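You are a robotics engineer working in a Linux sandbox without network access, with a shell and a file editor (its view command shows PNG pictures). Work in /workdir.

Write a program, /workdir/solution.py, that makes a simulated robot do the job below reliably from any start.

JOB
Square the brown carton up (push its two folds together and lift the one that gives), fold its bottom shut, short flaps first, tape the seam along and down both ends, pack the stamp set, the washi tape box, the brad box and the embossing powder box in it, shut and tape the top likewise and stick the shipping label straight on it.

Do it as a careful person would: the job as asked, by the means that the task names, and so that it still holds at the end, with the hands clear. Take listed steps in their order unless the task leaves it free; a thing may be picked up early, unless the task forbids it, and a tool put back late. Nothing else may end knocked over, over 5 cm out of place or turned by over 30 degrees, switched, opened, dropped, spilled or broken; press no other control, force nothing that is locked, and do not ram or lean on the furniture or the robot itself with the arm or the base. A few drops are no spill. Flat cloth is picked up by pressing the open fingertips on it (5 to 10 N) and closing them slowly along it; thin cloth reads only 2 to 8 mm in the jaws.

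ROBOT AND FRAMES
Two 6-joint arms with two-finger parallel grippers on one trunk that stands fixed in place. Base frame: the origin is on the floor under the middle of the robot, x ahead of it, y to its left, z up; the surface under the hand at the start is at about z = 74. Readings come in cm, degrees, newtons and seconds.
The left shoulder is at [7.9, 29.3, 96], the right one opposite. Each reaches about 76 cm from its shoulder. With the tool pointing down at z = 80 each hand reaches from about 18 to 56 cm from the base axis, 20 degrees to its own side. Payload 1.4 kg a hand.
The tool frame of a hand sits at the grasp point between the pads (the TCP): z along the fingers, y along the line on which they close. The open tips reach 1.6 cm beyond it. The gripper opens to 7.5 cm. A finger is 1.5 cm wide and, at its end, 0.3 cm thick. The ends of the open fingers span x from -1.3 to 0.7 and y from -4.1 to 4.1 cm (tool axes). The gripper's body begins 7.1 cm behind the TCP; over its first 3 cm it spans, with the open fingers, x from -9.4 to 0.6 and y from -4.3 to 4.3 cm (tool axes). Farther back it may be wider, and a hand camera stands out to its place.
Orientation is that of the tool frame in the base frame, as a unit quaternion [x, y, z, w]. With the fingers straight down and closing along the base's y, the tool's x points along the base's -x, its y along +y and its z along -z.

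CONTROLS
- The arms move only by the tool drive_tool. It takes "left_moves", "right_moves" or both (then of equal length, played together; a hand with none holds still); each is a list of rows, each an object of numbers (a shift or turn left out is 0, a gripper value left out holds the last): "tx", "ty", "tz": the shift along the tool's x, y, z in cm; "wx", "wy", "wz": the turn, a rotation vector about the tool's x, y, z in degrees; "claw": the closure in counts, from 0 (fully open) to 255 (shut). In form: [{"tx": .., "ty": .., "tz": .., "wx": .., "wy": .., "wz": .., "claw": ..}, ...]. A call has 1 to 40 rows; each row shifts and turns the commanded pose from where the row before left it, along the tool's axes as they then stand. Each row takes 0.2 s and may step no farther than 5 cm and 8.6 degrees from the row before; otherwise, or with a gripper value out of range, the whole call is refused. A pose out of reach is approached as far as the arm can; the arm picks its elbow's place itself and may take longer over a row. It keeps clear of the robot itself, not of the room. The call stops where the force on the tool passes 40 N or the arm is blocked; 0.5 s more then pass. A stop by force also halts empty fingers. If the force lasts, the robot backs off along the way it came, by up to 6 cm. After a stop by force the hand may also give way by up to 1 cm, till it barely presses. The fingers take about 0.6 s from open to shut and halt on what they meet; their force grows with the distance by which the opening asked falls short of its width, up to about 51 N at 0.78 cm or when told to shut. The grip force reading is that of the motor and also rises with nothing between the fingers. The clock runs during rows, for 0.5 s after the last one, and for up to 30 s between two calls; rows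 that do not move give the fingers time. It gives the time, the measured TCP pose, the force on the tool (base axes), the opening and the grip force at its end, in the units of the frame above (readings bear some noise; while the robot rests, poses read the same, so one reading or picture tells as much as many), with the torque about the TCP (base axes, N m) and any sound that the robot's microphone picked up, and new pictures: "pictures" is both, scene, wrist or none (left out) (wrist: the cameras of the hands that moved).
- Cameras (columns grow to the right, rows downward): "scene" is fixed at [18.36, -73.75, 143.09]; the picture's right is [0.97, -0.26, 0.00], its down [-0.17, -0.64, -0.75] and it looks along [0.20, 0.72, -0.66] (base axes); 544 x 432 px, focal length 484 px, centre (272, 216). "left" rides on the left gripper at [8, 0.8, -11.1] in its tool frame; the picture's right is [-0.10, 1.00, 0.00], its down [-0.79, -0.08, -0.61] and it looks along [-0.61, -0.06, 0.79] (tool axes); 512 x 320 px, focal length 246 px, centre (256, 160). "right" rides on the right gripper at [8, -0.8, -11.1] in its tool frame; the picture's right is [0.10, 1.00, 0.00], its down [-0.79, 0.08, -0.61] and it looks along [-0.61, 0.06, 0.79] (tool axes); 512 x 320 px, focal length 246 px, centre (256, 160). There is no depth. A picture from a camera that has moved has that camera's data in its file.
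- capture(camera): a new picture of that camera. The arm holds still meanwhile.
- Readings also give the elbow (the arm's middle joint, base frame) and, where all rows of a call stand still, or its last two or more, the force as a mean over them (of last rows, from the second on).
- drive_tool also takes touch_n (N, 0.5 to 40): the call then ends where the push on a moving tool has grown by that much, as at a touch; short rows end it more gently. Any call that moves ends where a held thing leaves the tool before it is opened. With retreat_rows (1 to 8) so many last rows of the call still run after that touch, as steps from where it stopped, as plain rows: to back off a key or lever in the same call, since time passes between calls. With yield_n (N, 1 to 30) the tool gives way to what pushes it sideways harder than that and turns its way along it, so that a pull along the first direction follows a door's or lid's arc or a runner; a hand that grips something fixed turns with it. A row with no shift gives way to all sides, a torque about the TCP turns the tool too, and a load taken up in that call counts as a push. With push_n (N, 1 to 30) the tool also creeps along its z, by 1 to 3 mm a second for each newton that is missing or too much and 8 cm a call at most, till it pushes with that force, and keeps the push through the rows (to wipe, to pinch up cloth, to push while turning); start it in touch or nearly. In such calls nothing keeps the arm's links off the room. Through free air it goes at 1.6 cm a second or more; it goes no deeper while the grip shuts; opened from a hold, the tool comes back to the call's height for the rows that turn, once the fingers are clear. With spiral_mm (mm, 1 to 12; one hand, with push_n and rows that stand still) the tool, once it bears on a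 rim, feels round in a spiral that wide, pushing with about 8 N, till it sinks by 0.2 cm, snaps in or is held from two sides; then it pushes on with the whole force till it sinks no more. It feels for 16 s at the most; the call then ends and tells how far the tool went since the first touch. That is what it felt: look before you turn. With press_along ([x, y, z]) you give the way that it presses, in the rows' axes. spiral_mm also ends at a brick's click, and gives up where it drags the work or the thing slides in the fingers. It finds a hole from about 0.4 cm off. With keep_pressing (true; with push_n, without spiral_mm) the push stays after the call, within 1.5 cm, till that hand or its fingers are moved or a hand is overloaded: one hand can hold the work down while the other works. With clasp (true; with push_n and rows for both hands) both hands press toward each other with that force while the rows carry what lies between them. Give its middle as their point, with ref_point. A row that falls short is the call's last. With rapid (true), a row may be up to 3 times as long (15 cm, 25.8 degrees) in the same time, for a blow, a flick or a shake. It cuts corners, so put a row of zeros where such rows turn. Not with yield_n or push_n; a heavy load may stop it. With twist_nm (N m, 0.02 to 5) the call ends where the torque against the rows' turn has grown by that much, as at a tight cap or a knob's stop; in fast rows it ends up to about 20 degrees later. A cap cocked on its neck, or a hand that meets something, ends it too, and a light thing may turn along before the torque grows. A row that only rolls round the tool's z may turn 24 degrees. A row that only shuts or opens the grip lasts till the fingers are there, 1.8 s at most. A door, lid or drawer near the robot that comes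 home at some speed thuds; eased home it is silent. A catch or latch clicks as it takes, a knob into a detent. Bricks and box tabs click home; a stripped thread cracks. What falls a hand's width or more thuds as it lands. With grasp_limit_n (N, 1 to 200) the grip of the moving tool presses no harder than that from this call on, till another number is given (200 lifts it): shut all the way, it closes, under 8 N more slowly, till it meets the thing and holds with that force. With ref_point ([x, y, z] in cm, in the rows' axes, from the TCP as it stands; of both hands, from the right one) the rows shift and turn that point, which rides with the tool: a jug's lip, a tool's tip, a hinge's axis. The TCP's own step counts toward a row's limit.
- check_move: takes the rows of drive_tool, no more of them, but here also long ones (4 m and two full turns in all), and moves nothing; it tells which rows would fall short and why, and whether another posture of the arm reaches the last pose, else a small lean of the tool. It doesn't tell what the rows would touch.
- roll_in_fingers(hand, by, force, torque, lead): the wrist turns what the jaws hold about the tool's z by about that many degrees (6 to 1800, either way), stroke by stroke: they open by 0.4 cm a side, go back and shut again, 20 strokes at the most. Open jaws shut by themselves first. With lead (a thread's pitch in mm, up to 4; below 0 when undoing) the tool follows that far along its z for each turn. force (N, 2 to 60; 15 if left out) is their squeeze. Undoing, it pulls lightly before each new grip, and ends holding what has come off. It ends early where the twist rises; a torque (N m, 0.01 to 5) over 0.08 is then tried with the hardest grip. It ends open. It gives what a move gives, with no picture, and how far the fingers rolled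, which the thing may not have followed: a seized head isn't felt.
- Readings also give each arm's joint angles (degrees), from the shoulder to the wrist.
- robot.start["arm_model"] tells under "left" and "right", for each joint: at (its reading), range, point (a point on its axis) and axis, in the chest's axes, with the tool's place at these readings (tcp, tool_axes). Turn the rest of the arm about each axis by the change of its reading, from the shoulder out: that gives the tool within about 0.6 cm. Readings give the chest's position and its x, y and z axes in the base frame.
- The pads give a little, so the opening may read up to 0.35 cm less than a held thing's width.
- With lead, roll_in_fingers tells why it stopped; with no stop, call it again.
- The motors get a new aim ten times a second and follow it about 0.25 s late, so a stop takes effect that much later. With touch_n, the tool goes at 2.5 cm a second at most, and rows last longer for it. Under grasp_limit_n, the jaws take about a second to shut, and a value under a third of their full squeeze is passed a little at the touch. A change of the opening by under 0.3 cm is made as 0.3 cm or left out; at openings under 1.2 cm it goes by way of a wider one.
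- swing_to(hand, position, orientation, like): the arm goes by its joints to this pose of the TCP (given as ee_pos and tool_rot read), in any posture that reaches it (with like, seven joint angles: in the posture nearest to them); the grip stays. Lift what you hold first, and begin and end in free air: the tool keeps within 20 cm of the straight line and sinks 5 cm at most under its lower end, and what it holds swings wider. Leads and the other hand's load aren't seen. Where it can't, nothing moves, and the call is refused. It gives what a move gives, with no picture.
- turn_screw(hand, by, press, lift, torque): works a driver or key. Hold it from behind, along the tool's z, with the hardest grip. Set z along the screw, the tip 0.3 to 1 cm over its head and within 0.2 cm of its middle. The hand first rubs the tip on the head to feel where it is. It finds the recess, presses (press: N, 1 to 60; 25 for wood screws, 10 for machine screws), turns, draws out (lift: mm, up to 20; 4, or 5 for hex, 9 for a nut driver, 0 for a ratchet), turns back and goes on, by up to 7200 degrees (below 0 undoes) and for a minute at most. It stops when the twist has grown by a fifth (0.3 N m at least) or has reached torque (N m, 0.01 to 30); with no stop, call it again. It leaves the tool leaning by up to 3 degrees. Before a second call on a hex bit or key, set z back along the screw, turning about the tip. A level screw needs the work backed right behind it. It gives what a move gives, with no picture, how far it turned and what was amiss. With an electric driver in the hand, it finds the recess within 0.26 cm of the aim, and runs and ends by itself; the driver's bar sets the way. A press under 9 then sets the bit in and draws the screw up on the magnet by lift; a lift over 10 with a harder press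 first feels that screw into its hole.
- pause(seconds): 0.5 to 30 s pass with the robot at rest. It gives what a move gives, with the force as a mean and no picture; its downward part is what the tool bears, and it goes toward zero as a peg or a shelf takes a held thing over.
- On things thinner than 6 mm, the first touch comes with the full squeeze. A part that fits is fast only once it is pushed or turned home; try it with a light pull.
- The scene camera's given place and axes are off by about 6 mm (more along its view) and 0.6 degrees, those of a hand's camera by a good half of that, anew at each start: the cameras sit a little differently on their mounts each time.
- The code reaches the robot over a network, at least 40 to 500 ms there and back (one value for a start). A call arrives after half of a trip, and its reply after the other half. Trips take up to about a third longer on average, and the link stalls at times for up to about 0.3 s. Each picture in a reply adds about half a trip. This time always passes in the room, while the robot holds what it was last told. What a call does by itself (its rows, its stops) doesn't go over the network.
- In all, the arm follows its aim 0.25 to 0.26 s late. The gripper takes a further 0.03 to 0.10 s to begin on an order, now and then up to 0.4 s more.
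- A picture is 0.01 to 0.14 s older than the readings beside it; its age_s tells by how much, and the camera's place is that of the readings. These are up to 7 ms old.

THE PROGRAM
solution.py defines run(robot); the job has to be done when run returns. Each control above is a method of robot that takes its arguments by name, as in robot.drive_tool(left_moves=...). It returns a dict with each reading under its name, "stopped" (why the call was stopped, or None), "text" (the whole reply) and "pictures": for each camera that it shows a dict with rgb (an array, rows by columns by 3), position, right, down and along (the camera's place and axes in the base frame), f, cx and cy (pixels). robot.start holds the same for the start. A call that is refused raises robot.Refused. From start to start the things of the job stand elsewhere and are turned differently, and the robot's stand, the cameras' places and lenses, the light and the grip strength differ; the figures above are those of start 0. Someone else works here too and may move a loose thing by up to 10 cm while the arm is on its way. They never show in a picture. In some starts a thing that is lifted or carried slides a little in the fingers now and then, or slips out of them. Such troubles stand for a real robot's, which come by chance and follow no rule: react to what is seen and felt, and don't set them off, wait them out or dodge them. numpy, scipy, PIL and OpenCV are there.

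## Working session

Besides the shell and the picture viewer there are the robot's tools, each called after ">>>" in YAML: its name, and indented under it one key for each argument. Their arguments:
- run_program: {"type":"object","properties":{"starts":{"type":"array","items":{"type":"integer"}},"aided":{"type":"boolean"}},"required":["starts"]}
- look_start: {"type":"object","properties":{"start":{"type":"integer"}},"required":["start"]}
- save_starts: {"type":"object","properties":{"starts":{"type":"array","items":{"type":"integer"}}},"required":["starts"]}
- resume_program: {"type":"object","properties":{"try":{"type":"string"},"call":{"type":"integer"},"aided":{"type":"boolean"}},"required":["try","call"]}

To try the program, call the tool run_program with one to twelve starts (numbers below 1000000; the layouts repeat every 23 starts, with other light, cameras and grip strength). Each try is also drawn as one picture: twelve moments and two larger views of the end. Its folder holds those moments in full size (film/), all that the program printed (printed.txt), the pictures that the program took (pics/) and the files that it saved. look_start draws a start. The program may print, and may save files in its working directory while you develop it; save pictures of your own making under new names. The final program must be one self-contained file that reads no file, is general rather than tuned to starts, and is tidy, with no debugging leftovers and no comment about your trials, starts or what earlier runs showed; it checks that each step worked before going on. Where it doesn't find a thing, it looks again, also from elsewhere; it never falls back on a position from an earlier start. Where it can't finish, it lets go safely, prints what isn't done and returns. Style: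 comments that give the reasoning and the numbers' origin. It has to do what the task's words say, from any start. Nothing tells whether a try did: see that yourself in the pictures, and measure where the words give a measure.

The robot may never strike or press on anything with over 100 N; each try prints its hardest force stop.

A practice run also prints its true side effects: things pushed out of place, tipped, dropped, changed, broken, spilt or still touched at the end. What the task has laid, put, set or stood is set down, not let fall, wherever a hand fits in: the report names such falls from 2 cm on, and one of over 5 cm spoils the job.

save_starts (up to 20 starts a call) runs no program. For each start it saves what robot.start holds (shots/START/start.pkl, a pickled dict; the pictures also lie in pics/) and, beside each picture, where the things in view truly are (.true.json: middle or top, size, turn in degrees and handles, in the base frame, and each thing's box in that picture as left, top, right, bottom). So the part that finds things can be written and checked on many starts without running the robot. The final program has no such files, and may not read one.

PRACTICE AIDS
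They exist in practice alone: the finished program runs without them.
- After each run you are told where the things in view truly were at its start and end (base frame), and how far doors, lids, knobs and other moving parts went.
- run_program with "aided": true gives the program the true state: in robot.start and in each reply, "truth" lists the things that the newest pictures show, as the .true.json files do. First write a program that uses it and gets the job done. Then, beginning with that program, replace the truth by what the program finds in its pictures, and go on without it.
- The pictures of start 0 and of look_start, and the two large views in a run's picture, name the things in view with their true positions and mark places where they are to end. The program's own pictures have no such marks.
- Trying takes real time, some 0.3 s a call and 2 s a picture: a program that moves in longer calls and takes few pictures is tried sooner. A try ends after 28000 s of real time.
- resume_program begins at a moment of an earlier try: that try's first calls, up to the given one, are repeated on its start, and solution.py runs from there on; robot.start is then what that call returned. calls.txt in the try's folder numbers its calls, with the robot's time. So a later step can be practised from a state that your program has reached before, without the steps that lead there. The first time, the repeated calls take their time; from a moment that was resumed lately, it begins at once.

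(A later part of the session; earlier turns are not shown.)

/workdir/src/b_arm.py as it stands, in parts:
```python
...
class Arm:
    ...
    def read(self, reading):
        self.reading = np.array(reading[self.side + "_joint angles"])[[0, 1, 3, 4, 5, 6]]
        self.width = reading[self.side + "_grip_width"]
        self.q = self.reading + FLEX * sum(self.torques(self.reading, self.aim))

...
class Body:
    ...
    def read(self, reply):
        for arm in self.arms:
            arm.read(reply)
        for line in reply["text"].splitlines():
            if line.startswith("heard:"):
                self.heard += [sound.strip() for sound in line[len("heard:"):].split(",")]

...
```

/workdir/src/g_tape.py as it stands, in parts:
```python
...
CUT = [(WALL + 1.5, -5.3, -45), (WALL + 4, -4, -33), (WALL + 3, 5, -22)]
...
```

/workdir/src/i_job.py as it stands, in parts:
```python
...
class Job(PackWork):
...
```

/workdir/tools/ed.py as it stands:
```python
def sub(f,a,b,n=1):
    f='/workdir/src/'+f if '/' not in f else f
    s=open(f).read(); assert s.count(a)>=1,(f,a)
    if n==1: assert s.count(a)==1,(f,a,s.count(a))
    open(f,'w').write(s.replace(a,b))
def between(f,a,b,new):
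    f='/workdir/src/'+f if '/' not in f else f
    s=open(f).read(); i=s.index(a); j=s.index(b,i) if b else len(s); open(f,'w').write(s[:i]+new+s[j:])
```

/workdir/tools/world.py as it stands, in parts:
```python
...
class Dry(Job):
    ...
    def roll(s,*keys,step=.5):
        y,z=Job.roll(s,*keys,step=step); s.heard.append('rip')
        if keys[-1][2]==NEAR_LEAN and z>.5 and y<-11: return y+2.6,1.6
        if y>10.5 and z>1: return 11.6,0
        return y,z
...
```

```bash
cd /workdir && cat src/g_tape.py; cat tools/world.py | head -80
```

```text
# ---------------------------------------------------------------------- taping

# The gun's handle is taken with the camera over the roll: only so can the wrist turn it nose down.
GRIP, HOLD, HANDLE_WIDTH = V(-5.8, -1.7, -0.4), Ry(-20) @ np.diag([1.0, -1.0, -1.0]), 2.1
GUN_WEIGHT, GUN_MIDDLE = 4.5, V(2.5, 0, 0)
GUN_BALLS = np.array([(*p, 2.8) for p in ring(ROLL, 2.3)[::3]] + [(x, -1.8, 0, 1.7) for x in range(-14, -2, 3)]
                     + [(*p, z, 1.3) for p in (ROLLER[:2], (12.5, -2.8), (10.5, -3.5)) for z in (-1.6, 0, 1.6)])
NOSE_DOWN = frame(-X, -Z)  # the gun's axes in the carton's
# The roller's way: y, z over the rim, the gun's lean, and the push along y and downward. The roller's radius
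# is 1.2. On the far wall the gun has to lean by over 50 degrees, or its blade meets the rim and cuts.
WALL, TOP, TAIL, NEAR_LEAN, FAR_LEAN = END + 1.2, CARD + 1.5, 5.6, 20, -55
OWN_TAIL = 3.2  # lower down the roller may be on the other strip's tail, and a snap there means no gap
FIRST_HALF = [(-7, 15), (-3.5, 5)]
SECOND_HALF = [(0, -5), (3, -15), (6, -33), (9.5, FAR_LEAN)]
CUT = [(WALL + 1.5, -5.3, -45), (WALL + 4, -4, -33), (WALL + 3, 5, -22)]
STICK, PRESS = 6, 15  # N: tape takes from about 4 on; the left hand keeps the carton from sliding away under that
BAND = np.linspace(V(10.3, -2, 0.1), V(13.1, -5.9, 0.1), 8)  # the middle of the tape between the roll and the roller
TAPE_WIDTH = 4.8


class TapeWork(CartonWork):
    def __init__(self, robot):
        super().__init__(robot)
        self.gun_home = self.gun_rest = None
        self.hold = HOLD  # the tool's axes in the gun's frame
        self.steer = 0.0  # how far beside the seam the roller is sent, so that it runs on it
        self.strips, self.strip_laid = 0, False

    def gun_point(self, point, p, G, push=O):
        """The aim that brings this point of the held gun to p, with the gun's axes G."""
        return Aim(p, G @ self.hold, (point - GRIP) @ self.hold, push)

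    def held_gun(self):
        """Its load and its shape in the tool's axes."""
        return (GUN_WEIGHT, (GUN_MIDDLE - GRIP) @ self.hold), np.c_[(GUN_BALLS[:, :3] - GRIP) @ self.hold, GUN_BALLS[:, 3]]

    def bear_gun(self):
        self.right.load, self.right.cargo = self.held_gun()

    # ------------------------------------------------------- the gun on the table

    def slide_aim(self, place, way):
        back, pitch = way
        p, G = self.gun.on_table(place)
        return Aim(p + G @ V(-back, *GRIP[1:]), G @ Ry(-pitch) @ DOWN, O)

    def plan_slide(self, start, goal):
        def rate(way):
            aims = [self.slide_aim(place, way) for place in (start, goal)]
            return self.rate(self.right, aims + [backed(aim, 10) for aim in aims], self.obstacles(self.gun)[1:], (), 5)

        return best(itertools.product((7.5, 10, 12.5), (0, 15, -10, 30)), rate, 3)

    def slide_gun(self, goal):
        arm, start = self.right, self.gun.place()
        way, rating = self.plan_slide(start, goal)
        if rating < -0.5:
            raise Trouble("the tape gun is out of reach")
        self.seize(arm, self.gun, lambda place: self.slide_aim(place, way), 5.5, HANDLE_WIDTH)
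        self.move({arm: [self.slide_aim(start + share * (goal - start), way) for share in (0.33, 0.67, 1)]}, 1, 3)
        self.settle(arm, within=0.6)
        self.gun.p, self.gun.R = self.gun.on_table(goal)
        self.let_go(arm, 5)
        self.watch(self.gun, arm)

    def lift_aims(self, place, tip):
        """The gun would sag in the jaws if lifted flat, so it is first tipped up on the rim of its roll.

        The rim is drawn back meanwhile, or the roll would swing over by its own width and push the carton.
        """
        p, G = self.gun.on_table(place)
        rim = ROLL + V(0, 4.9, -2.8)
        aims = [self.gun_point(rim, p + G @ (rim - 6.5 * sin(angle) * Y), G @ Rx(-angle)) for angle in (0, tip)]
        return aims + [aims[1].moved(9 * Z)]

    def plan_lift(self, place):
        def rate(tip):
            aims = self.lift_aims(place, tip)
            boxes = self.obstacles(self.gun)[1:]
            with as_if_holding(self.right, self.held_gun()[0], NOTHING):
                rating = self.rate(self.right, aims[1:], boxes, (), 5)
            return min(rating, self.rate(self.right, [aims[0], backed(aims[0], 10)], boxes, (), 5)) * min(1, tip / 60)**2

        return best((60, 52, 45), rate, 2.6)  # tipped by more than 64 degrees, it would not fall back flat if it slipped

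    def stage_gun(self):
        """Slide it aside, out of the carton's way, and turn it till the wrist can take it."""
        self.watch(self.gun, self.right)
        start = self.gun.place()
        if self.gun_home is None:
            self.gun_home = start
        roll = self.gun.on_table(self.gun_home)[0] + Rz(self.gun_home[2]) @ ROLL
        boxes, trial = self.obstacles(self.gun)[1:] + STAND, make_things()["tape gun"]

        def rate(place):
            trial.p, trial.R = trial.on_table(place)
            balls = np.c_[trial.p + GUN_BALLS[:, :3] @ trial.R.T, GUN_BALLS[:, 3]]
            stretch = norm((trial.p - shoulder(-1))[:2]) - 48  # farther out the arm sags by over 6 cm under the gun
            rating = min(self.plan_lift(place)[1] - max(stretch, 0) / 5, 1 + clearance(balls, boxes))
            return min(rating, self.plan_slide(start, place)[1], self.plan_slide(self.gun_home, place)[1]) \
                if rating > 0 else rating

        # The table is only known to reach as far as the handle lay, 6 cm beyond the roll's middle.
        options = sorted(itertools.product(range(0, -17, -4), (-6, -3, 0, 3), range(10, 71, 5)),
                         key=lambda o: -o[0] / 2 + 2 * o[1] + o[2] / 5)
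        places = [V(*(roll + V(dx, dy, 0) - Rz(self.gun_home[2] + a) @ ROLL)[:2], self.gun_home[2] + a)
                  for dx, dy, a in options if roll[0] + dx > self.near_edge + 3]
        goal, rating = best(places, rate, 2.6)
        self.note("stage", start, goal, rating)
        if rating < 0:
            raise Trouble("no place from which to take the tape gun")
        self.slide_gun(goal)

    def restore_gun(self):
        for _ in range(3):
            self.watch(self.gun, self.right)
            off = self.gun.place() - self.gun_home
            if norm(off[:2]) < 2 and abs(wrap(off[2])) < 10:
                return
            self.slide_gun(self.gun.place() - V(*off[:2], wrap(off[2])))
        raise Trouble("the tape gun is not back in its place")

    def take_gun(self):
        arm = self.right
        self.watch(self.gun, arm)
        if self.plan_lift(self.gun.place())[1] < 0.5:
            self.stage_gun()
        tip = self.plan_lift(self.gun.place())[0]
        self.seize(arm, self.gun, lambda place: self.lift_aims(place, tip)[0], 5.5, HANDLE_WIDTH)
        _, tipped, up = self.lift_aims(self.gun.place(), tip)
        self.move({arm: tipped}, swing=4)
        self.bear_gun()
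        self.gun_rest, self.gun.p, self.put_back = self.gun.place(), None, self.lay_gun_down
        self.move({arm: [up.moved(FROM_ABOVE), up]}, step=0.9)

    def lay_gun_down(self):
        arm = self.right
        flat, tipped, up = self.lift_aims(self.gun_rest, self.plan_lift(self.gun_rest)[0])
        if arm.width > HANDLE_WIDTH / 2:
            self.go({arm: up}, pace=0.7)
            self.move({arm: tipped}, step=1)
            arm.load = None
            self.move({arm: flat}, swing=4)
        self.gun.p, self.gun.R = self.gun.on_table(self.gun_rest)
        self.hold = HOLD
        self.let_go(arm, 5.5)

    # -------------------------------------------------------- the gun in the hand

    def measure_gun(self, views):
        """The gun turns in the jaws at times, and the roller has to keep within 1.4 cm of the seam.

        The band of tape is found in the same pictures as the carton, so the camera's own error cancels.
        """
        p, R = self.right.pose()
        across, angles = np.arange(-3.9, 4, 0.2), np.arange(-25, 25, 0.25)
        inside = np.abs(across) < TAPE_WIDTH / 2
        points = p + np.array([(BAND[:, None] + across[:, None] * Z - GRIP) @ (R @ HOLD.T @ Ry(a)).T for a in angles])
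        scores = sum(view.shows("tape", points).mean(1) @ np.where(inside, 1, -1.5) for view in views) / inside.sum()
        if scores.max() < 0.4:
            raise Trouble("cannot see how the tape gun sits in the hand")
        angle = angles[scores > 0.85 * scores.max()].mean()
        self.hold = Ry(-angle) @ HOLD
        self.bear_gun()
        self.note("gun", angle, scores.max(), len(views))
        if abs(angle) > 12:
            raise Trouble("the tape gun has turned in the jaws")

    def gun_aim(self, carton, y, z, lean, along=0.0, down=0.0):
        G = carton.R
        return self.gun_point(ROLLER, carton.p + G @ V(0, y, HEIGHT / 2 + z), G @ Rx(lean) @ NOSE_DOWN, G @ V(0, along, -down))

    @staticmethod
    def press_aim(carton, way, up=0.0, force=0.0):
        """The left fingertips on the top, at x and y, the hand swung, laid over and rolled so far."""
        x, y, swing, lean, roll = way
        return Aim(carton.p + carton.R @ V(x, y, HEIGHT / 2 + CARD + up),
                   carton.R @ Rz(-swing) @ Rx(-lean) @ Rz(-roll) @ DOWN,
                   V(0.6, 0, 1.6) if roll > 45 else V(-0.3, 0.3, 1.6), -force * Z)

    def plan_taping(self, carton):
        """The left hand first holds both flaps ahead of the gun, then the far one beside the gun's way."""
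        shut = carton.folded(0, 90, 90)
        boxes, left, right = self.obstacles(self.carton, self.gun), self.left, self.right
        top = [(y, TOP, lean, 1, STICK) for y, lean in FIRST_HALF[-1:] + SECOND_HALF[1::2]]
        keys = [(-WALL - 2.5, -TAIL, NEAR_LEAN), (-WALL, -TAIL, NEAR_LEAN, STICK), *top, (WALL, -2, FAR_LEAN, -STICK),
                (WALL, -TAIL, FAR_LEAN, -STICK), *CUT[1:]]
        near, far = ([self.gun_aim(shut, *key) for key in part] for part in (keys[:3], keys[2:]))
        with as_if_holding(right, *self.held_gun()):
            ratings = [self.rate(right, near + far[1:], boxes, (), HANDLE_WIDTH)]
            if ratings[0] < -0.5:
                return None, ratings[0]

            def rate(way, guns, width, force):
                aims = [self.press_aim(shut, way, *key) for key in ((0,), (0, force), (6.5 if width else 3,))]
                rating = self.rate(left, aims, boxes, shut.boxes(), width)
                widths = {left: width / 2, right: HANDLE_WIDTH}
                return min(rating, *(2 * self.apart({left: aims[1], right: gun}, widths) - 1 for gun in guns)) \
                    if rating > 0 else rating

            ahead = best([(0, 6, 0, lean, 90) for lean in (40, 48, 32, 56)], lambda way: rate(way, near, 7, PRESS), 2.5)
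            # Held nearer to its corner, the carton would swing round under the roller's push on the far wall.
            beside = best([(5.6, y, swing, lean, roll) for y in (6, 4) for lean in (77, 68, 55) for roll in (90, 15)
                           for swing in (40, 50, 60, 30, 20)], lambda way: rate(way, far, 0, PRESS), 2)
        return (ahead[0], beside[0]), min(*ratings, ahead[1], 2 * beside[1])

    def roll(self, *keys, step=0.5):
        """Move the roller through these keys; gives the y and z that it has got to."""
        carton, aside = self.carton, (-0.7, 0, 0, 0.7)[self.strips % 4]  # a third and fourth strip try beside the first
        aims = [self.gun_aim(carton, *key) for key in keys]
        self.move({self.right: [aim.moved((self.steer + aside) * carton.R[:, 0], aim.push) for aim in aims]}, step=step, swing=3)
        x, y, z = carton.R.T @ (self.right.point() - carton.p) - HEIGHT / 2 * Z
        self.steer = np.clip(self.steer - 0.6 * (x - aside), -1, 1)
        self.note("roll", keys[-1], V(x, y, z))
        return y, z

    def roll_along(self, keys, y, z):
        """Along the top, from the height that the roller has been found at, so that it presses as much as told."""
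        for goal, lean in keys:
            if goal > y:
                y, z = self.roll((goal, min(z, TOP + 0.5), lean, 1, STICK))
                if y < goal - 2 or z < 0.3 and y < 8:
                    raise Trouble("the roller does not run along the top")
        return z

    def roll_up(self):
        """Up the near wall. The arm is soft, so the wall is felt for and the roller pressed down only past the rim."""
        wall = self.roll((-WALL, -TAIL, NEAR_LEAN), (-WALL, -TAIL, NEAR_LEAN, 4))[0]
        if abs(wall + WALL) > 2.5:
            raise Trouble("the roller missed the carton's end")
        for force in STICK + V(0, 2):
            self.roll((wall, -TAIL, NEAR_LEAN, force), (wall, -OWN_TAIL, NEAR_LEAN, force, -1))
            if "rip" in self.heard:
                break
        else:
            raise Trouble("the tape does not take")
        self.heard = []
        self.roll((wall, -1, NEAR_LEAN, force, -1), (wall, -0.5, NEAR_LEAN, 4, -1))
        y = wall
        for height in np.arange(0.2, 4, 0.6):
            y, z = self.roll((max(wall, y - 1.2), height, NEAR_LEAN, 3, -0.5))
            if y > wall + 2.4 and z > 0.8:  # its axle is a whole radius past the rim
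                return self.roll_along(FIRST_HALF, *self.roll((y, TOP, NEAR_LEAN, 0.5, STICK)))
        raise Trouble("the roller does not get over the rim")

    def roll_down(self, top):
        """Over the far rim till the roller drops, and only well below it hard against the wall, or it would jump back up."""
        top = self.roll_along(SECOND_HALF[:-1], -END, top)
        wall, z = self.roll((SECOND_HALF[-1][0], top, FAR_LEAN, 1, STICK))
        for ahead in np.arange(10, 15, 0.7):
            if z < top - 0.9:
                break
            wall, z = self.roll((ahead, top, FAR_LEAN, 0.5, 3), step=0.3)
        else:
            raise Trouble("the roller does not find the far rim")
        before = len(self.heard)
        for down in np.arange(2.5, 7, 0.6):
            wall, z = self.roll((wall, min(z, top - down), FAR_LEAN, -1.5, 0.5), step=0.3)
            if z < top - 2.6:
                break
        else:
            raise Trouble("the roller does not get down the far end")
        self.roll((wall, z, FAR_LEAN, -STICK, 1), (wall, min(z, -OWN_TAIL), FAR_LEAN, -STICK, 1), step=0.3)
        whole = "snap" not in self.heard and "rip" in self.heard[before:] and self.heard.count("rip") >= 8
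        self.note("heard", self.heard)
        self.roll((wall, -TAIL, FAR_LEAN, -STICK, 1), step=0.3)
        return whole

    def lay_strip(self):
        """Up the near end, along the seam, down the far end. Tape rips as it comes off the roll, and snaps at a gap."""
        left, right = self.arms
        waiting = [self.gun_aim(self.carton, -WALL - gap, z, NEAR_LEAN) for z in (1, -2, -5) for gap in (6, 4.5)]
        self.go({right: best(waiting, lambda aim: self.rate(right, [aim], self.obstacles(), (), HANDLE_WIDTH), 2.5)[0]}, pace=0.7)
        points = np.vstack([self.carton.corners()[::3], np.tile(right.point(), (12, 1))])
        views = sum((self.peer(left, points, 30, 46, unit(self.carton.R @ V(0, -slant, -1)), 0.2) for slant in (0.2, 0.7)), [])
        self.measure_gun(self.watch_carton(left, views=views))
        carton = self.carton
        ways, rating = self.plan_taping(carton)
        if rating < -0.5:
            raise Trouble("no room for the tape gun")
        ahead, beside = ways

        def press(way, *keys):
            self.move({left: [self.press_aim(carton, way, *key) for key in keys]}, step=0.8)
            self.note("press", carton.R.T @ (left.point() - left.aim.p))

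        def hold(way, width, *keys):
            """A stretched arm gives so far that the robot takes it for blocked; then less force has to do."""
            for force in (PRESS, 10, 8, 6.5):
                with contextlib.suppress(Stopped):
                    press(way, *keys, (0, force))
                    if left.point()[2] > left.aim.p[2] + 1.8:
                        raise Trouble("the long flaps do not lie down")
                    return self.grip({left: width})
                keys = ()
            raise Trouble("the left hand cannot hold the carton down")

        self.go({left: self.press_aim(carton, ahead, 8)}, {left: 7})
        self.check_carton()
        self.watched, self.doubts = [], [carton.folded(0, 54, 54), carton.folded(0, 90, 90)]
        hold(ahead, 3.5, (6.5,), (3, 3), (0, 9))
        carton.flaps[0, ::2], self.heard, self.steer = 90, [], 0
        self.strips += 1
        self.move({right: [self.gun_aim(carton, -WALL - gap, -TAIL, NEAR_LEAN) for gap in (4, 2.5)]})
        self.settle(right)
        top = self.roll_up()
        press(ahead, (0,), (4,))
        self.go({left: self.press_aim(carton, beside, 3)}, {left: 0})
        hold(beside, 0, (0,))
        whole = self.roll_down(top)
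        try:
            self.roll(*CUT)
        finally:
            self.strip_laid = whole and "snap" in self.heard
        press(beside, (0,), (3,))
        self.park(left)
        if not self.strip_laid:
            raise Trouble("the tape did not stick all the way")

    def bare_spots(self, views, path, normal):
        """How many points of a line on the carton are no redder than the card beside it in any picture that has them.

        Seen at a slant, the tape still raises red against green by 7 %; bare card differs by 2 %.
        """
        carton, most = self.carton, np.full(len(path), np.nan)
        for view in views:
            points = carton.p + (path[:, None] + np.outer((-4.2, -3.6, -1.2, -0.6, 0.6, 1.2, 3.6, 4.2), X)) @ carton.R.T
            pixels = view.project(points)
            if unit(view.eye[0] - points.mean((0, 1))) @ carton.R @ normal > 0.2:
                red = np.log(cv2.GaussianBlur(view.rgb, (0, 0), 0.8)[view.index(pixels)] + 4.0) @ V(1, -1, 0)
                redder = red[:, 2:6].mean(1) - np.maximum(red[:, :2].mean(1), red[:, 6:].mean(1))
                most = np.fmax(most, np.where(view.sees(pixels).all(1), redder, np.nan))
        self.note("bare", normal, 100 * most)
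        return (most < 0.04).sum()

    def check_tape(self):
        """Look at the seam and at both ends."""
        carton = self.carton
        ends = {arm: V(0, arm.sign * END, HEIGHT / 2) - np.outer((1, 2, 3, 4), Z) for arm in self.arms}
        views = sum((self.peer(arm, carton.p + ends[arm] @ carton.R.T, 22, 44, unit(carton.R @ V(0, -arm.sign, -1)), 0.3)
                     for arm in self.arms), [])
        views += self.watch_carton(*self.arms)
        bare = self.bare_spots(views, V(0, 0, HEIGHT / 2 + CARD) + np.outer(np.arange(-9, 10), Y), Z)
        if bare + sum(self.bare_spots(views, ends[arm], arm.sign * Y) for arm in self.arms) > 1:
            self.strip_laid = False
            raise Trouble("there is a gap in the tape")

    def tape(self):
        if not self.strip_laid:
            self.bring(lambda carton: self.plan_taping(carton)[1], (35, 28, 42, 20), V(43, -18))
            self.take_gun()
            self.lay_strip()
            self.lay_gun_down()
        self.check_tape()
        self.strips, self.strip_laid = 0, False
# planning-only dry run over layouts: world.py 0-22 [from_step] [-v]
exec(open('/workdir/tools/lib.py').read())
import sys
LAY=json.load(open('/workdir/tools/layouts.json')); VERB='-v' in sys.argv
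def fmt(a):
    if isinstance(a,Carton): return 'C(%.0f,%.0f,%.0f)'%(*a.p[:2],heading(a.R))
    if isinstance(a,Thing): return a.name[:5]
    if isinstance(a,(float,np.floating)): return '%.1f'%a
    if isinstance(a,np.ndarray): return str(np.round(a,1).tolist())
    if isinstance(a,(tuple,list)): return '('+' '.join(map(fmt,a))+')'
    return str(a)
SHOW=os.environ.get('SHOW','bring').split(',')
class Rb:
    Refused=Trouble
    def pause(s,**k): pass
class FV:
    def shows(s,*a): return V(1)
def print(*a,**k):
    if a and a[0]=='Trying again:': B.out.append('AGAIN %s'%a[1])
    else: __import__('builtins').print(*a,**k)
class Dry(Job):
    def note(s,*a):
        if a[0] in SHOW or VERB: s.out.append(' '.join(map(fmt,a)))
    def survey(s):
        L=s.L
        for k,x in L['things'].items(): t=s.things[k]; t.p,t.R=t.on_table(V(*x))
        if s.label.R[0,0]<0: s.label.R=s.label.R@Rz(180)
        s.gun.p,s.gun.R=s.gun.on_table(V(37.4+L['dx'],-46.9+L['dy'],10))
        s.carton=Carton(O,Ry(-90),2).placed(L['flat'][:2],L['flat'][2]); s.fixtures=[]
        s.near_edge=16+L['dx']
        s.fixtures=[Box(V(L['leaf'],-18.4+L['dy'],TABLE)+share*V(14.6,0,26.5)+10*X,np.eye(3),(21,43,3.4)) for share in np.linspace(.06,.95,8)]
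        s.park(*s.arms,claws=dict.fromkeys(s.arms,0))
    def look(s,*c): s.pics+=len(c); return []
    def watch(s,t,arm): s.peer(arm,t.p[None],24,38)
    def watch_carton(s,*arms,views=()):
        if not views:
            for a in arms: s.peer(a,s.carton.corners(),30,48)
        s.watched=[1]; s.doubts=[]; return []
    def pause(s,t): pass
    def measure_flaps(s): s.know_carton(); return s.carton.flaps[0,::2],s.carton.flaps[0,1::2]
    def in_carton(s,t): return True
    def top_inside(s,t,v):
        s.gaps=getattr(s,'gaps',0)+1; return np.tile(V(0,6.2 if s.gaps%2 else 3,0),(50,1))
    def land(s,aims,steps=6): s.move(aims); return dict.fromkeys(aims,0)
    def bare_spots(s,*a): return 0
    def look(s,*c): s.pics+=len(c); return [FV()] if traceback.extract_stack()[-2].name in ('peel_label','close_up') else []
    def roll(s,*keys,step=.5):
        y,z=Job.roll(s,*keys,step=step); s.heard.append('rip')
        if keys[-1][2]==NEAR_LEAN and z>.5 and y<-11: return y+2.6,1.6
        if y>10.5 and z>1: return 11.6,0
        return y,z
    def find_label(s,pose,spread):
        p,R=pose(O); n=s.pics; s.peer(s.right, p + s.label.parts[0][1] @ R.T, 22, 38, unit(-R[:, 2] - Z), 0.3)
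        if s.pics==n: s.out.append('NO LABEL VIEW')
        return O
    def check_carton(s): s.pics+=3
    def confirm(s,t,a): s.expect=HANDLE_WIDTH if t is s.gun else 0 if t is s.label else t.solids[0][1][1]
    def measure_gun(s,v): pass
    def drag(s,g): s.out.append('drag '+fmt(g)); Job.drag(s,g)
    def play(s,poses,claws=None,**k):
        s.calls+=1; s.rows+=len(next(iter(poses.values())))
        for arm,P in poses.items():
            m=min(min((q-Q_LOW).min(),(Q_HIGH-q).min(),8*sp) for q,sp in (inverse(arm.sign,*x) for x in P))
            if m<1.05: s.out.append('!!margin %s %.1f %s'%(arm.side,m,'.'.join(f.name for f in traceback.extract_stack()[-5:-2])))
            arm.q=arm.joints(arm.aim)[0]; arm.reading=arm.q.copy()
            if claws and arm in claws:
                arm.width=claws[arm] or s.expect*(traceback.extract_stack()[-3].name=='seize')
        r=s.room({a:a.q for a in poses},s.fixtures)
        if r<0.3: s.out.append('!!room %.1f %s'%(r,'.'.join(f.name for f in traceback.extract_stack()[-5:-2])))
def mk(n):
    global B
    r=Rb(); r.start=pickle.load(open(f'/workdir/shots/{n}/start.pkl','rb')); b=Dry(r); b.L=LAY[str(n)]; b.out=[]; b.calls=b.rows=b.pics=b.expect=0; B=b
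    return b
def empty():
    b=mk(13); b.survey(); b.fixtures=[]; b.carton=None
    for t in b.things.values(): t.p=None
    return b
def grid(f,yaws,xs=range(50,29,-2),ys=range(-2,-31,-2)):
    print('   '+'  '.join(('yaw %d'%a).ljust(len(ys)) for a in yaws),' y',ys[0],'..',ys[-1])
    for x in xs:
```

```bash
cd /workdir && for d in runs/129_start*; do echo "$d: $(grep -A8 ' heard (' $d/log.txt | grep -o "heard: [a-z, ]*snap[a-z, ]*" | tr '\n' '|')  n_heard=$(grep -c ' heard (' $d/log.txt)"; done; python - <<'EOF'
exec(open('tools/ed.py').read())
sub('tools/world.py',"y,z=Job.roll(s,*keys,step=step); s.heard.append('rip')","y,z=Job.roll(s,*keys,step=step); s.heard.append('snap' if keys[-1]==CUT[-1] else 'rip')")
EOF
export OMP_NUM_THREADS=1 OPENBLAS_NUM_THREADS=1 && (time python tools/world.py 0,3,7,12 2>&1 | tail -12)
```

```text
runs/129_start24: heard: snap|heard: rip, snap, rip|heard: snap|  n_heard=2
runs/129_start25: heard: snap|heard: snap, rip, snap|  n_heard=2
runs/129_start28: heard: snap|heard: rip, snap, rip|heard: snap|  n_heard=2
runs/129_start30: heard: snap|heard: snap, rip, snap|  n_heard=2
runs/129_start33: heard: snap|heard: snap|  n_heard=2
runs/129_start34: heard: snap|heard: rip, snap, rip|heard: snap|  n_heard=2
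runs/129_start37: heard: snap|heard: rip, snap, rip|heard: snap|  n_heard=2
runs/129_start39: heard: snap|heard: rip, snap, rip|heard: snap|  n_heard=2
runs/129_start41: heard: snap|heard: snap|  n_heard=2
runs/129_start42: heard: snap|heard: snap|  n_heard=2
runs/129_start44: heard: snap|heard: snap|  n_heard=2
runs/129_start45: heard: snap|heard: snap|  n_heard=2
0 ok 34s calls 529 rows 4582 pics 153 | drag C(38,-18,-10) | bring -1.4 C(42,-14,-5) 2.7 | bring -55.2 C(40,-14,15) 2.7 | bring -1.1 C(42,-18,35) 3.0 | bring -1.5 C(40,-14,-5) 3.4 | bring 0.4 C(38,-22,15) 2.1 | bring -1.0 C(42,-22,35) 3.3
3 ok 34s calls 518 rows 4560 pics 151 | AGAIN no room at the carton's folds | drag C(34,-14,-0) | bring -1.2 C(38,-16,5) 2.4 | bring -11.7 C(42,-18,35) 3.0 | bring -1.5 C(40,-14,-5) 3.4 | bring 0.1 C(40,-24,15) 2.0 | bring -0.1 C(42,-22,35) 3.3
7 ok 30s calls 505 rows 4534 pics 147 | bring 0.3 C(42,-16,-5) 2.5 | bring -59.3 C(40,-14,15) 2.7 | bring -1.1 C(42,-18,35) 3.0 | bring -1.5 C(40,-14,-5) 3.4 | bring 0.1 C(40,-24,15) 2.1 | bring -0.1 C(42,-22,35) 3.3
12 ok 25s calls 480 rows 4273 pics 147 | bring -1.1 C(42,-18,-5) 2.6 | bring -64.1 C(40,-16,15) 3.3 | bring -0.9 C(42,-18,35) 3.0 | bring -1.5 C(42,-16,-5) 3.3 | bring 0.3 C(40,-24,15) 2.1 | bring -0.1 C(42,-22,35) 3.3
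real	1m4.073s
user	2m1.876s
sys	0m0.134s
```

```bash
cd /workdir && cat src/c_things.py src/d_see.py
```

```text
# -------------------------------------------------------------------- things

# Sizes in cm of the four boxes, in the order in which they are packed.
GOODS = {"stamp set": (7.8, 4.8, 3.0), "washi tape box": (7.2, 4.6, 3.8), "brad box": (6.4, 4.2, 2.4),
         "embossing powder box": (6.8, 4.4, 3.4)}
# The tape gun's frame: x from the handle to the roller, y to the blade's side, z along the roll's axle.
ROLL, ROLLER, GUN_HEIGHT = V(3.8, 0.9, 0), V(14.15, -5.05, 0), 2.9
LABEL_HEIGHT = 7.5
# The carton between its creases: width, length, height; its flaps' reach and the card's thickness.
WIDTH, LENGTH, HEIGHT, FLAP, CARD = 14.0, 20.0, 9.6, 7.1, 0.35


def ring(centre, radius):
    angles = np.arange(0, 360, 15)
    return centre + radius * np.c_[cos(angles), sin(angles), 0 * angles]


class Thing:
    """A rigid thing: its pose, the convex one-coloured parts it is seen by, and the boxes it fills."""

    def __init__(self, name, height, parts, solids):
        self.name, self.height, self.parts, self.solids = name, height, parts, solids
        self.p = self.R = None

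    def on_table(self, x):
        return V(x[0], x[1], TABLE + self.height), Rz(x[2])

    def place(self):
        return V(*self.p[:2], heading(self.R))

    def boxes(self):
        return [Box(self.p + self.R @ V(*centre), self.R, size) for centre, size in self.solids]


def make_things():
    things = [Thing(name, size[2] / 2, [(name, CUBE * size)], [(O, size)]) for name, size in GOODS.items()]
    handle = V(-8.65, -1.85, -0.1) + CUBE * (12.7, 2.05, 3.35)
    things.append(Thing("tape gun", GUN_HEIGHT, [("red", ring(ROLL + 2.65 * Z, 3.75)), ("red", handle)],
                        [((-8.7, -1.8, 0), (13, 2.3, 3.6)), (ROLL, (9.8, 9.8, 5.6)), ((12, -3, 0), (6.5, 6, 5.6))]))
    things.append(Thing("label", LABEL_HEIGHT, [("white", CUBE * (11.4, 7.6, 0))],
                        [(O, (11.4, 7.6, 0.2)), ((2.6, 0, -3.8), (11.8, 12, 7.5))]))
    return {thing.name: thing for thing in things}


def cut_up(start, side):
    """A straight edge as pieces of about 2 cm."""
    cuts = start + np.linspace(0.03, 0.97, round(norm(side) / 2) + 1)[:, None] * side
    return list(zip(cuts, cuts[1:]))


class Carton:
    """The carton's frame: x across, y along, z to the end in hand, from the middle of its four walls.

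    Walls and flaps count +x, +y, -x, -y; flaps[0] are those at +z. Flap angles count inward from
    the wall's plane, and `shear` is the angle between the walls: 90 when it is square.
    """

    def __init__(self, p, R, shear=90.0):
        self.p, self.R, self.shear, self.flaps = p, R, shear, np.zeros((2, 4))

    def panels(self):
        """The walls, then the flaps, in the card's middle: each a corner and its two sides."""
        across = WIDTH / 2 * V(sin(self.shear), -cos(self.shear), 0)
        corners = [i * across + j * LENGTH / 2 * Y for i, j in ((1, -1), (1, 1), (-1, 1), (-1, -1), (1, -1))]
        walls, flaps = [], [[], []]
        for k, (a, b) in enumerate(zip(corners, corners[1:])):
            along = unit(b - a)
            out = np.cross(along, Z)
            walls.append([a + out * CARD / 2 - HEIGHT / 2 * Z, b - a, HEIGHT * Z])
            slot = 0.35 * along
            for end, up in enumerate((Z, -Z)):
                c, s = cos(self.flaps[end, k]), sin(self.flaps[end, k])
                hinge = a + slot + (HEIGHT / 2 - 0.4 * (k % 2)) * up
                flaps[end].append([hinge + (c * out + s * up) * CARD / 2, b - a - 2 * slot, FLAP * (c * up - s * out)])
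        panels = np.array(walls + flaps[0] + flaps[1]) @ self.R.T
        panels[:, 0] += self.p
        return panels

    def is_tube(self):
        """Opened, but with no flap folded in to keep it square."""
        return self.shear > 20 and self.flaps.max() < 20

    def corners(self):
        a, u, v = self.panels().transpose(1, 0, 2)
        return np.vstack([a, a + u, a + v, a + u + v])

    def moved(self, spot, R):
        """A copy with other axes that rests on the table at the spot."""
        other = Carton(V(*spot[:2], 0), R, self.shear)
        other.flaps = self.flaps.copy()
        other.p[2] = TABLE + CARD / 2 - other.corners()[:, 2].min()
        return other

    def placed(self, spot, yaw):
        return self.moved(spot, Rz(yaw - heading(self.R)) @ self.R)

    def folded(self, first, *angles):
        """A copy with the upper long flaps (first = 0) or short flaps (1) at these angles."""
        other = self.moved(self.p, self.R)
        other.flaps[0, first::2] = angles
        return other

    def sheared(self, shear):
        """A copy that lies on the same wall, opened to another angle."""
        shift = WIDTH / 2 * (cos(self.shear) - cos(shear)) * self.R[:, 1]
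        return Carton(O, self.R, shear).moved(self.p + shift, self.R)

    def balls(self):
        return np.insert(self.edges()[0][:, 0], 3, CARD / 2, axis=1)

    def boxes(self):
        return [Box(a + (u + v) / 2, frame(np.cross(u, v), u), (norm(u), norm(v), CARD)) for a, u, v in self.panels()]

    def edges(self):
        """The panels' edges cut into pieces of about 2 cm, and the panel that each belongs to."""
        pieces, owners = [], []
        for k, (a, u, v) in enumerate(self.panels()):
            shut = k >= 4 and self.flaps.flat[k - 4] > 89 and k % 2 == 0  # then the tape hides its edge
            for start, side in [(a, v)] if k < 4 else [(a, v), (a + u, v), (a, u), (a + v, u)][:4 - shut]:
                pieces += cut_up(start, side)
                owners += [k] * (len(pieces) - len(owners))
        return np.array(pieces), np.array(owners)

    def hides(self, eye, points, owners):
        """Which of the points a panel other than their own hides from the eye."""
        hidden = np.zeros(len(points), bool)
        for k, (a, u, v) in enumerate(self.panels()):
            normal = unit(np.cross(u, v))
            share = ((a - points) @ normal) / ((eye - points) @ normal + 1e-9)
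            hits = points + share[:, None] * (eye - points) - a - (u + v) / 2
            inside = (np.abs(hits @ unit(u)) < norm(u) / 2 - 0.25) & (np.abs(hits @ unit(v)) < norm(v) / 2 - 0.25)
            hidden |= inside & (share > 0.002) & (share < 1) & (owners != k)
        return hidden


# -------------------------------------------------------------------- seeing

# Each colour is a polygon of (log red/green, log blue/green), which shadows hardly change.
COLOURS = {
    "stamp set": ((0.56, -0.68), (0.8, -0.72), (1.15, -1.2), (1.3, -3), (0.8, -3), (0.71, -1.4), (0.63, -1)),
    "washi tape box": ((0.15, 0.04), (0.8, -0.03), (0.9, 0.9), (0.15, 0.9)),
    "brad box": ((-0.6, -0.55), (0.04, -0.55), (0, -0.8), (0.12, -1.4), (0.2, -3), (-0.6, -3)),
    "embossing powder box": ((0.06, -0.72), (0.23, -0.72), (0.35, -1), (0.5, -1.5), (0.6, -3), (0.22, -3), (0.14, -1.4)),
    "red": ((0.66, -0.05), (2.5, -0.05), (2.5, -0.9), (1, -0.85), (0.66, -0.5)),
    "tape": ((0.42, -0.85), (0.58, -0.8), (0.7, -1.4), (0.75, -2), (0.55, -2), (0.48, -1.3)),
    "white": ((-0.2, 0.1), (0.12, 0.1), (0.19, -0.3), (-0.2, -0.3)),
}
SPOKES = ring(O, 1)[:, :2]
BEARINGS = 16  # directions in which edges are told apart


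@functools.lru_cache(maxsize=None)
def colour_table():
    table = np.zeros((256, 256), np.uint8)
    for k, polygon in enumerate(COLOURS.values()):
        cv2.fillPoly(table, [np.round(40 * np.array(polygon) + 128).astype(np.int32)], k + 1)
    return table


def find_ridges(rgb):
    """For each bearing, the crests of the brightness and colour steps that run that way (0 to 255)."""
    log = np.log(rgb.astype(np.float32) + 20)
    channels = [log.mean(2), 0.7 * (log[..., 0] - log[..., 2])]
    y, x = np.mgrid[-8:9, -8:9]
    angles, steps, ridges = np.arange(BEARINGS) * 180 / BEARINGS, [], []
    for angle in angles:
        t, n = x * cos(angle) + y * sin(angle), y * cos(angle) - x * sin(angle)
        kernel = n * np.exp(-t * t / 28 - n * n / 1.8)
        steps.append(cv2.magnitude(*(cv2.filter2D(c, -1, kernel / (kernel * n).sum()) for c in channels)))
    strongest = np.max(steps, axis=0)
    for angle, step in zip(angles, steps):
        def beside(image, by):
            return [cv2.warpAffine(image, np.array([[1, 0, -k * sin(angle)], [0, 1, k * cos(angle)]]), step.shape[::-1])
                    for k in (by, -by)]

        # Wood grain has more of the same on both sides; an edge of the card is plain on one side at least.
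        grain = np.minimum(*beside(cv2.GaussianBlur(step, (0, 0), 2.2), 7))
        crest = (step >= np.maximum(*beside(step, 1))) & (step > 0.7 * strongest)
        strength = np.maximum(step - 1.6 * grain - 0.002, 0)
        ridges.append((255 * crest * np.tanh(strength / 0.018)).astype(np.uint8))
    return ridges


class View:
    """One picture, with the way from the calibration to its camera's pose."""

    def __init__(self, picture, owner, arms):
        self.owner, self.rgb, self.f = owner, np.asarray(picture["rgb"]), picture["f"]
        self.middle, self.size = V(picture["cx"], picture["cy"]) - 0.5, V(*self.rgb.shape[1::-1])
        u, _, v = np.linalg.svd(np.column_stack([picture[k] for k in ("right", "down", "along")]))
        self.mount = V(*picture["position"]), u @ v
        self.arms = {arm: (arm.q.copy(), arm.width, arm.cargo) for arm in arms}
        if owner in self.arms:
            p, R = forward(owner.sign, owner.reading)
            self.mount = R.T @ (self.mount[0] - p), R.T @ self.mount[1]
        log = np.log(cv2.GaussianBlur(self.rgb.astype(np.float32), (0, 0), 0.7) + 4)
        chroma = np.clip(40 * (log[..., [0, 2]] - log[..., [1]]) + 128.5, 0, 255).astype(np.uint8)
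        self.colours = colour_table()[chroma[..., 1], chroma[..., 0]]
        light = log.max(2)
        self.colours[light < np.where(self.colours == len(COLOURS), np.log(130), np.log(22))] = 0
        # In bright light the red channel clips, and an orange face is then redder than it reads.
        clipped = (self.rgb[..., 0] > 244) & (self.rgb[..., 1] < 200)
        self.unclipped = colour_table()[chroma[..., 1], np.minimum(chroma[..., 0], 247) + 8] * clipped
        self._blobs, self._ridges = {}, {}
        self.update()

    def pose(self, error):
        """The camera's true pose for these errors; their last six are its own turn and shift."""
        p, R = self.mount[0] + error[-3:], turn(error[-6:-3]) @ self.mount[1]
        if self.owner in self.arms:
            o, Q = self.owner.pose(self.arms[self.owner][0], error)
            return o + Q @ p, Q @ R
        return p, R

    def update(self):
        """Take over the present calibration, and mask the picture's rim and the robot."""
        self.eye = self.pose(self.owner.error)
        mask = np.ones(self.rgb.shape[:2], np.uint8)
        mask[2:-2, 2:-2] = 0
        for arm, (q, width, cargo) in self.arms.items():
            p, R = arm.pose(q)
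            slack = 0.15 if arm is self.owner else 0.9
            for side, pair in itertools.product((1, -1), zip(FINGER, FINGER[1:])):
                self.cover(mask, p + V(*[(x, side * (width / 2 + y), z) for z, back, thick in pair
                                         for x in (0.7 + slack, back - slack) for y in (-slack, thick + slack)]) @ R.T)
            balls = arm.balls(q, width, cargo=NOTHING)
            balls = balls[(balls[:, 3] > 0) & (self.depth(balls[:, :3]) > balls[:, 3] + 3)]
            for ball, centre in zip(balls, self.project(balls[:, :3])):
                radius = (1.25 * ball[3] + slack) * self.f / self.depth(ball[:3])
                cv2.circle(mask, tuple(centre.astype(int).tolist()), int(radius), 1, -1)
        if self.owner not in self.arms:
            for box in [Box((-4, 0, 84), np.eye(3), (40, 88, 4)), Box((7, -30, 98), np.eye(3), (11, 10, 26))]:
                self.cover(mask, box.corners())
        self.hidden = cv2.dilate(mask, np.ones((5, 5)))

    def cover(self, mask, points):
        if self.depth(points).min() > 1:
            cv2.fillConvexPoly(mask, cv2.convexHull(self.project(points).astype(np.int32)), 1)

    def depth(self, points):
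        return (points - self.eye[0]) @ self.eye[1][:, 2]

    def project(self, points, eye=None):
        p, R = eye or self.eye
        d = (points - p) @ R
        return d[..., :2] / np.maximum(d[..., 2:], 1) * self.f + self.middle

    def on_plane(self, pixels, z):
        rays = np.insert((pixels - self.middle) / self.f, 2, 1, axis=-1) @ self.eye[1].T
        return self.eye[0] + rays * (z - self.eye[0][2]) / np.minimum(rays[..., 2:], -0.05)

    def index(self, pixels):
        u, v = np.moveaxis(np.clip(pixels + 0.5, 0, self.size - 1).astype(int), -1, 0)
        return v, u

    def sees(self, pixels):
        return self.hidden[self.index(pixels)] == 0

    def mask(self, colour):
        k = list(COLOURS).index(colour) + 1
        return (self.colours == k) | (self.unclipped == k)

    def shows(self, colour, points):
        """Which of the points are in view and of that colour."""
        pixels = self.project(points)
        return self.sees(pixels) & self.mask(colour)[self.index(pixels)]

    def blobs(self, colour):
        """The convex outlines of the patches of a colour."""
        if colour not in self._blobs:
            mask = self.mask(colour).astype(np.uint8)
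            for operation in (cv2.MORPH_CLOSE, cv2.MORPH_OPEN):
                mask = cv2.morphologyEx(mask, operation, np.ones((3, 3)))
            contours = cv2.findContours(mask, cv2.RETR_EXTERNAL, cv2.CHAIN_APPROX_SIMPLE)[0]
            hulls = [(cv2.convexHull(c)[:, 0].astype(float), cv2.contourArea(c)) for c in contours]
            self._blobs[colour] = [hull for hull, filled in hulls if filled > max(25, 0.5 * area(hull))]
        return self._blobs[colour]

    def sight(self, colour, points, within):
        """The patch that best matches these points of a thing, no more than so many cm off."""
        if self.depth(points).min() < 4:
            return None
        pixels = self.project(points)
        expected, reach = area(pixels), within * self.f / self.depth(points).mean()
        found = []
        for blob in self.blobs(colour):
            tips = blob[np.argmax(blob @ SPOKES.T, axis=0)]
            valid, ratio = self.sees(tips), area(blob) / expected
            off = ((tips - pixels[np.argmax(pixels @ SPOKES.T, axis=0)]) * SPOKES).sum(1)[valid]
            if valid.sum() >= 8 and (0.55 if valid.all() else 0.25) < ratio < 1.7 and np.abs(off).max() < reach:
                found.append((np.abs(off).mean(), (tips * SPOKES).sum(1), valid))
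        return Sight(self, colour, *min(found, key=lambda f: f[0])[1:]) if found else None

    def ridges(self, blur):
        """For each bearing, how near a sharp straight edge is: 1 on it, 0 from `blur` pixels off."""
        if blur in self._ridges:
            return self._ridges[blur]
        maps = []
        for ridge in find_ridges(self.rgb) if blur == 1 else self.ridges(1):
            for k in range(blur - 1):
                wider = cv2.dilate(ridge, cv2.getStructuringElement((cv2.MORPH_CROSS, cv2.MORPH_RECT)[k % 2], (3, 3)))
                ridge = cv2.max(ridge, cv2.subtract(wider, 255 // blur))
            maps.append(ridge)
        return self._ridges.setdefault(blur, np.array(maps))

    def along(self, maps, pieces):
        """How well each piece lies on an edge, from -0.2 to 0.8; 0 where it is not in view."""
        a, b = np.moveaxis(self.project(pieces), -2, 0)
        d = b - a
        bearing = np.round(np.arctan2(d[..., 1], d[..., 0]) * BEARINGS / np.pi).astype(int) % BEARINGS
        v, u = self.index((a + b) / 2)
        seen = (self.hidden[v, u] == 0) & (np.abs(d).max(-1) > 2)
        return (maps[bearing, v, u] / 255 - 0.2) * seen, seen


def area(pixels):
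    return cv2.contourArea(cv2.convexHull(pixels.astype(np.float32))) + 1


class Sight:
    """How far a patch reaches along each of the spokes, and along which of them it is not cut off."""

    def __init__(self, view, colour, reach, valid):
        self.view, self.colour, self.reach, self.valid = view, colour, reach, valid

    def misfit(self, points, eye=None):
        """In pixels, large ones damped. Blur shrinks a patch by about one all round, so its size is left out."""
        off = ((self.view.project(points, eye) @ SPOKES.T).max(0) - self.reach)[self.valid] - 1
        return np.arcsinh(off - np.clip(off.mean(), -1, 1) * self.valid.all())


def sights_of(thing, views, within, pose=None):
    p, R = pose or (thing.p, thing.R)
    found = [(view.sight(colour, p + points @ R.T, within), points) for view in views for colour, points in thing.parts]
    return [(sight, points) for sight, points in found if sight]


def fit_pose(sights, pose, x, spread):
    """The parameters of pose(x) that explain the sights; `spread` is how far each may stray."""
    def misfits(y):
        p, R = pose(y)
        return np.concatenate([s.misfit(p + points @ R.T) for s, points in sights] + [2 * (y - x) / spread])

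    return least_squares(misfits, x, ftol=1e-4).x


def agreement(sights, p, R):
    """About the number of sights that this pose explains."""
    return sum(np.exp(-(s.misfit(p + points @ R.T) / 1.7)**4).sum() for s, points in sights) / len(SPOKES)


def locate(thing, views, plausible):
    """Try the thing under each patch of its colour, turned every way; gives the best place and its agreement."""
    colour, points = thing.parts[0]
    part, found, tried = points.mean(0), [(0.0, None)], []
    for view in views:
        for blob in view.blobs(colour):
            spot = view.on_plane((blob.min(0) + blob.max(0)) / 2, TABLE + thing.height + part[2])
            if not plausible(spot) or any(norm(spot - other) < 1 for other in tried):
                continue
            tried.append(spot)
            for yaw in range(-90, 90, 45) if len(thing.parts) == 1 else range(-180, 180, 20):
                x = V(*(spot - Rz(yaw) @ part)[:2], yaw)
                for within in (5, 2):
                    sights = sights_of(thing, views, within, thing.on_table(x))
                    if len({id(points) for _, points in sights}) < len(thing.parts):
                        break
                    x = fit_pose(sights, thing.on_table, x, V(5, 5, 60))
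                else:
                    found.append((agreement(sights, *thing.on_table(x)), x))
    return max(found, key=lambda f: f[0])


def match_edges(views, pieces, pivot, reach, swing):
    """Slide and turn wire pieces (a set for each view) over the table until they lie on edges.

    A coarse grid first, then ever finer ones round the best places. Gives x, y, turn and the share found.
    """
    step = 0.9
    places = np.array(list(itertools.product(*(np.arange(-n, n + 1) for n in
                                               np.ceil([reach / step, reach / step, swing / step / 4])))))
    places = places * step
    while True:
        scores, counts = np.zeros(len(places)), np.zeros(len(places))
        for view, ends in zip(views, pieces):
            maps = view.ridges(int(np.clip(2.4 + 1.1 * step * view.f / max(view.depth(pivot), 15), 3, 14)))
            for angle in np.unique(places[:, 2]):
                some = places[:, 2] == angle
                shifts = pivot + np.insert(places[some, :2], 2, 0, axis=1)
                score, seen = view.along(maps, (ends - pivot) @ Rz(4 * angle).T + shifts[:, None, None])
                scores[some] += score.sum(1)
                counts[some] += seen.sum(1)
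        best = np.argsort(-scores)[:int(12 + 80 * step)]
        if step < 0.15:
            weights = np.exp((scores[best] - scores[best[0]]) / 1.5)
            weights *= np.abs(places[best] - places[best[0]]).max(1) < 0.4
            x, y, angle = weights @ places[best] / weights.sum()
            return V(x, y, 0), 4 * angle, scores[best[0]], counts[best[0]]
        step /= 2
        around = step * np.array(list(itertools.product((-1, 0, 1), repeat=3)))
        places = np.unique(np.round(places[best, None] + around, 4).reshape(-1, 3), axis=0)


def carton_pieces(carton, views, panels=range(12)):
    pieces, owners = carton.edges()
    return [pieces[np.isin(owners, panels) & ~carton.hides(view.eye[0], pieces.mean(1), owners)] for view in views]


def match_carton(carton, views, reach, swing):
    """The carton moved to where the pictures show it, its score, and the score per piece in view."""
    for reach, swing in ((reach, swing), (0.9, 3))[:1 + (reach > 2)]:
        shift, angle, score, count = match_edges(views, carton_pieces(carton, views), carton.p, reach, swing)
        carton = carton.moved(carton.p + shift, Rz(angle) @ carton.R)
    return carton, score, score / max(count, 40)


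def match_shear(fit, views):
    """Open or close the walls of a tube step by step, while it lies better on the edges for it."""
    for step in (8, -8, 3, -3):
        while fit[0].is_tube():
            trial = match_carton(fit[0].sheared(fit[0].shear + step), views, 1.8, 3)
            if trial[1] <= fit[1]:
                break
            fit = trial
    return fit


def flap_angle(carton, views, k):
    """The angle at which flap k of the upper end lies best on the pictures' edges; unseen, it stays as it is."""
    trial, before, scores = carton.moved(carton.p, carton.R), carton.flaps[0, k], []
    angles = np.arange(-45, 109 if k % 2 else 70, 3)
    for trial.flaps[0, k] in angles:
        scores.append(sum(view.along(view.ridges(4), pieces)[0].sum()
                          for view, pieces in zip(views, carton_pieces(trial, views, [4 + k]))))
    return angles[np.argmax(np.convolve(np.pad(scores, 1, "edge"), (1, 2, 1), "valid") - np.abs(angles - before) / 8)]
```

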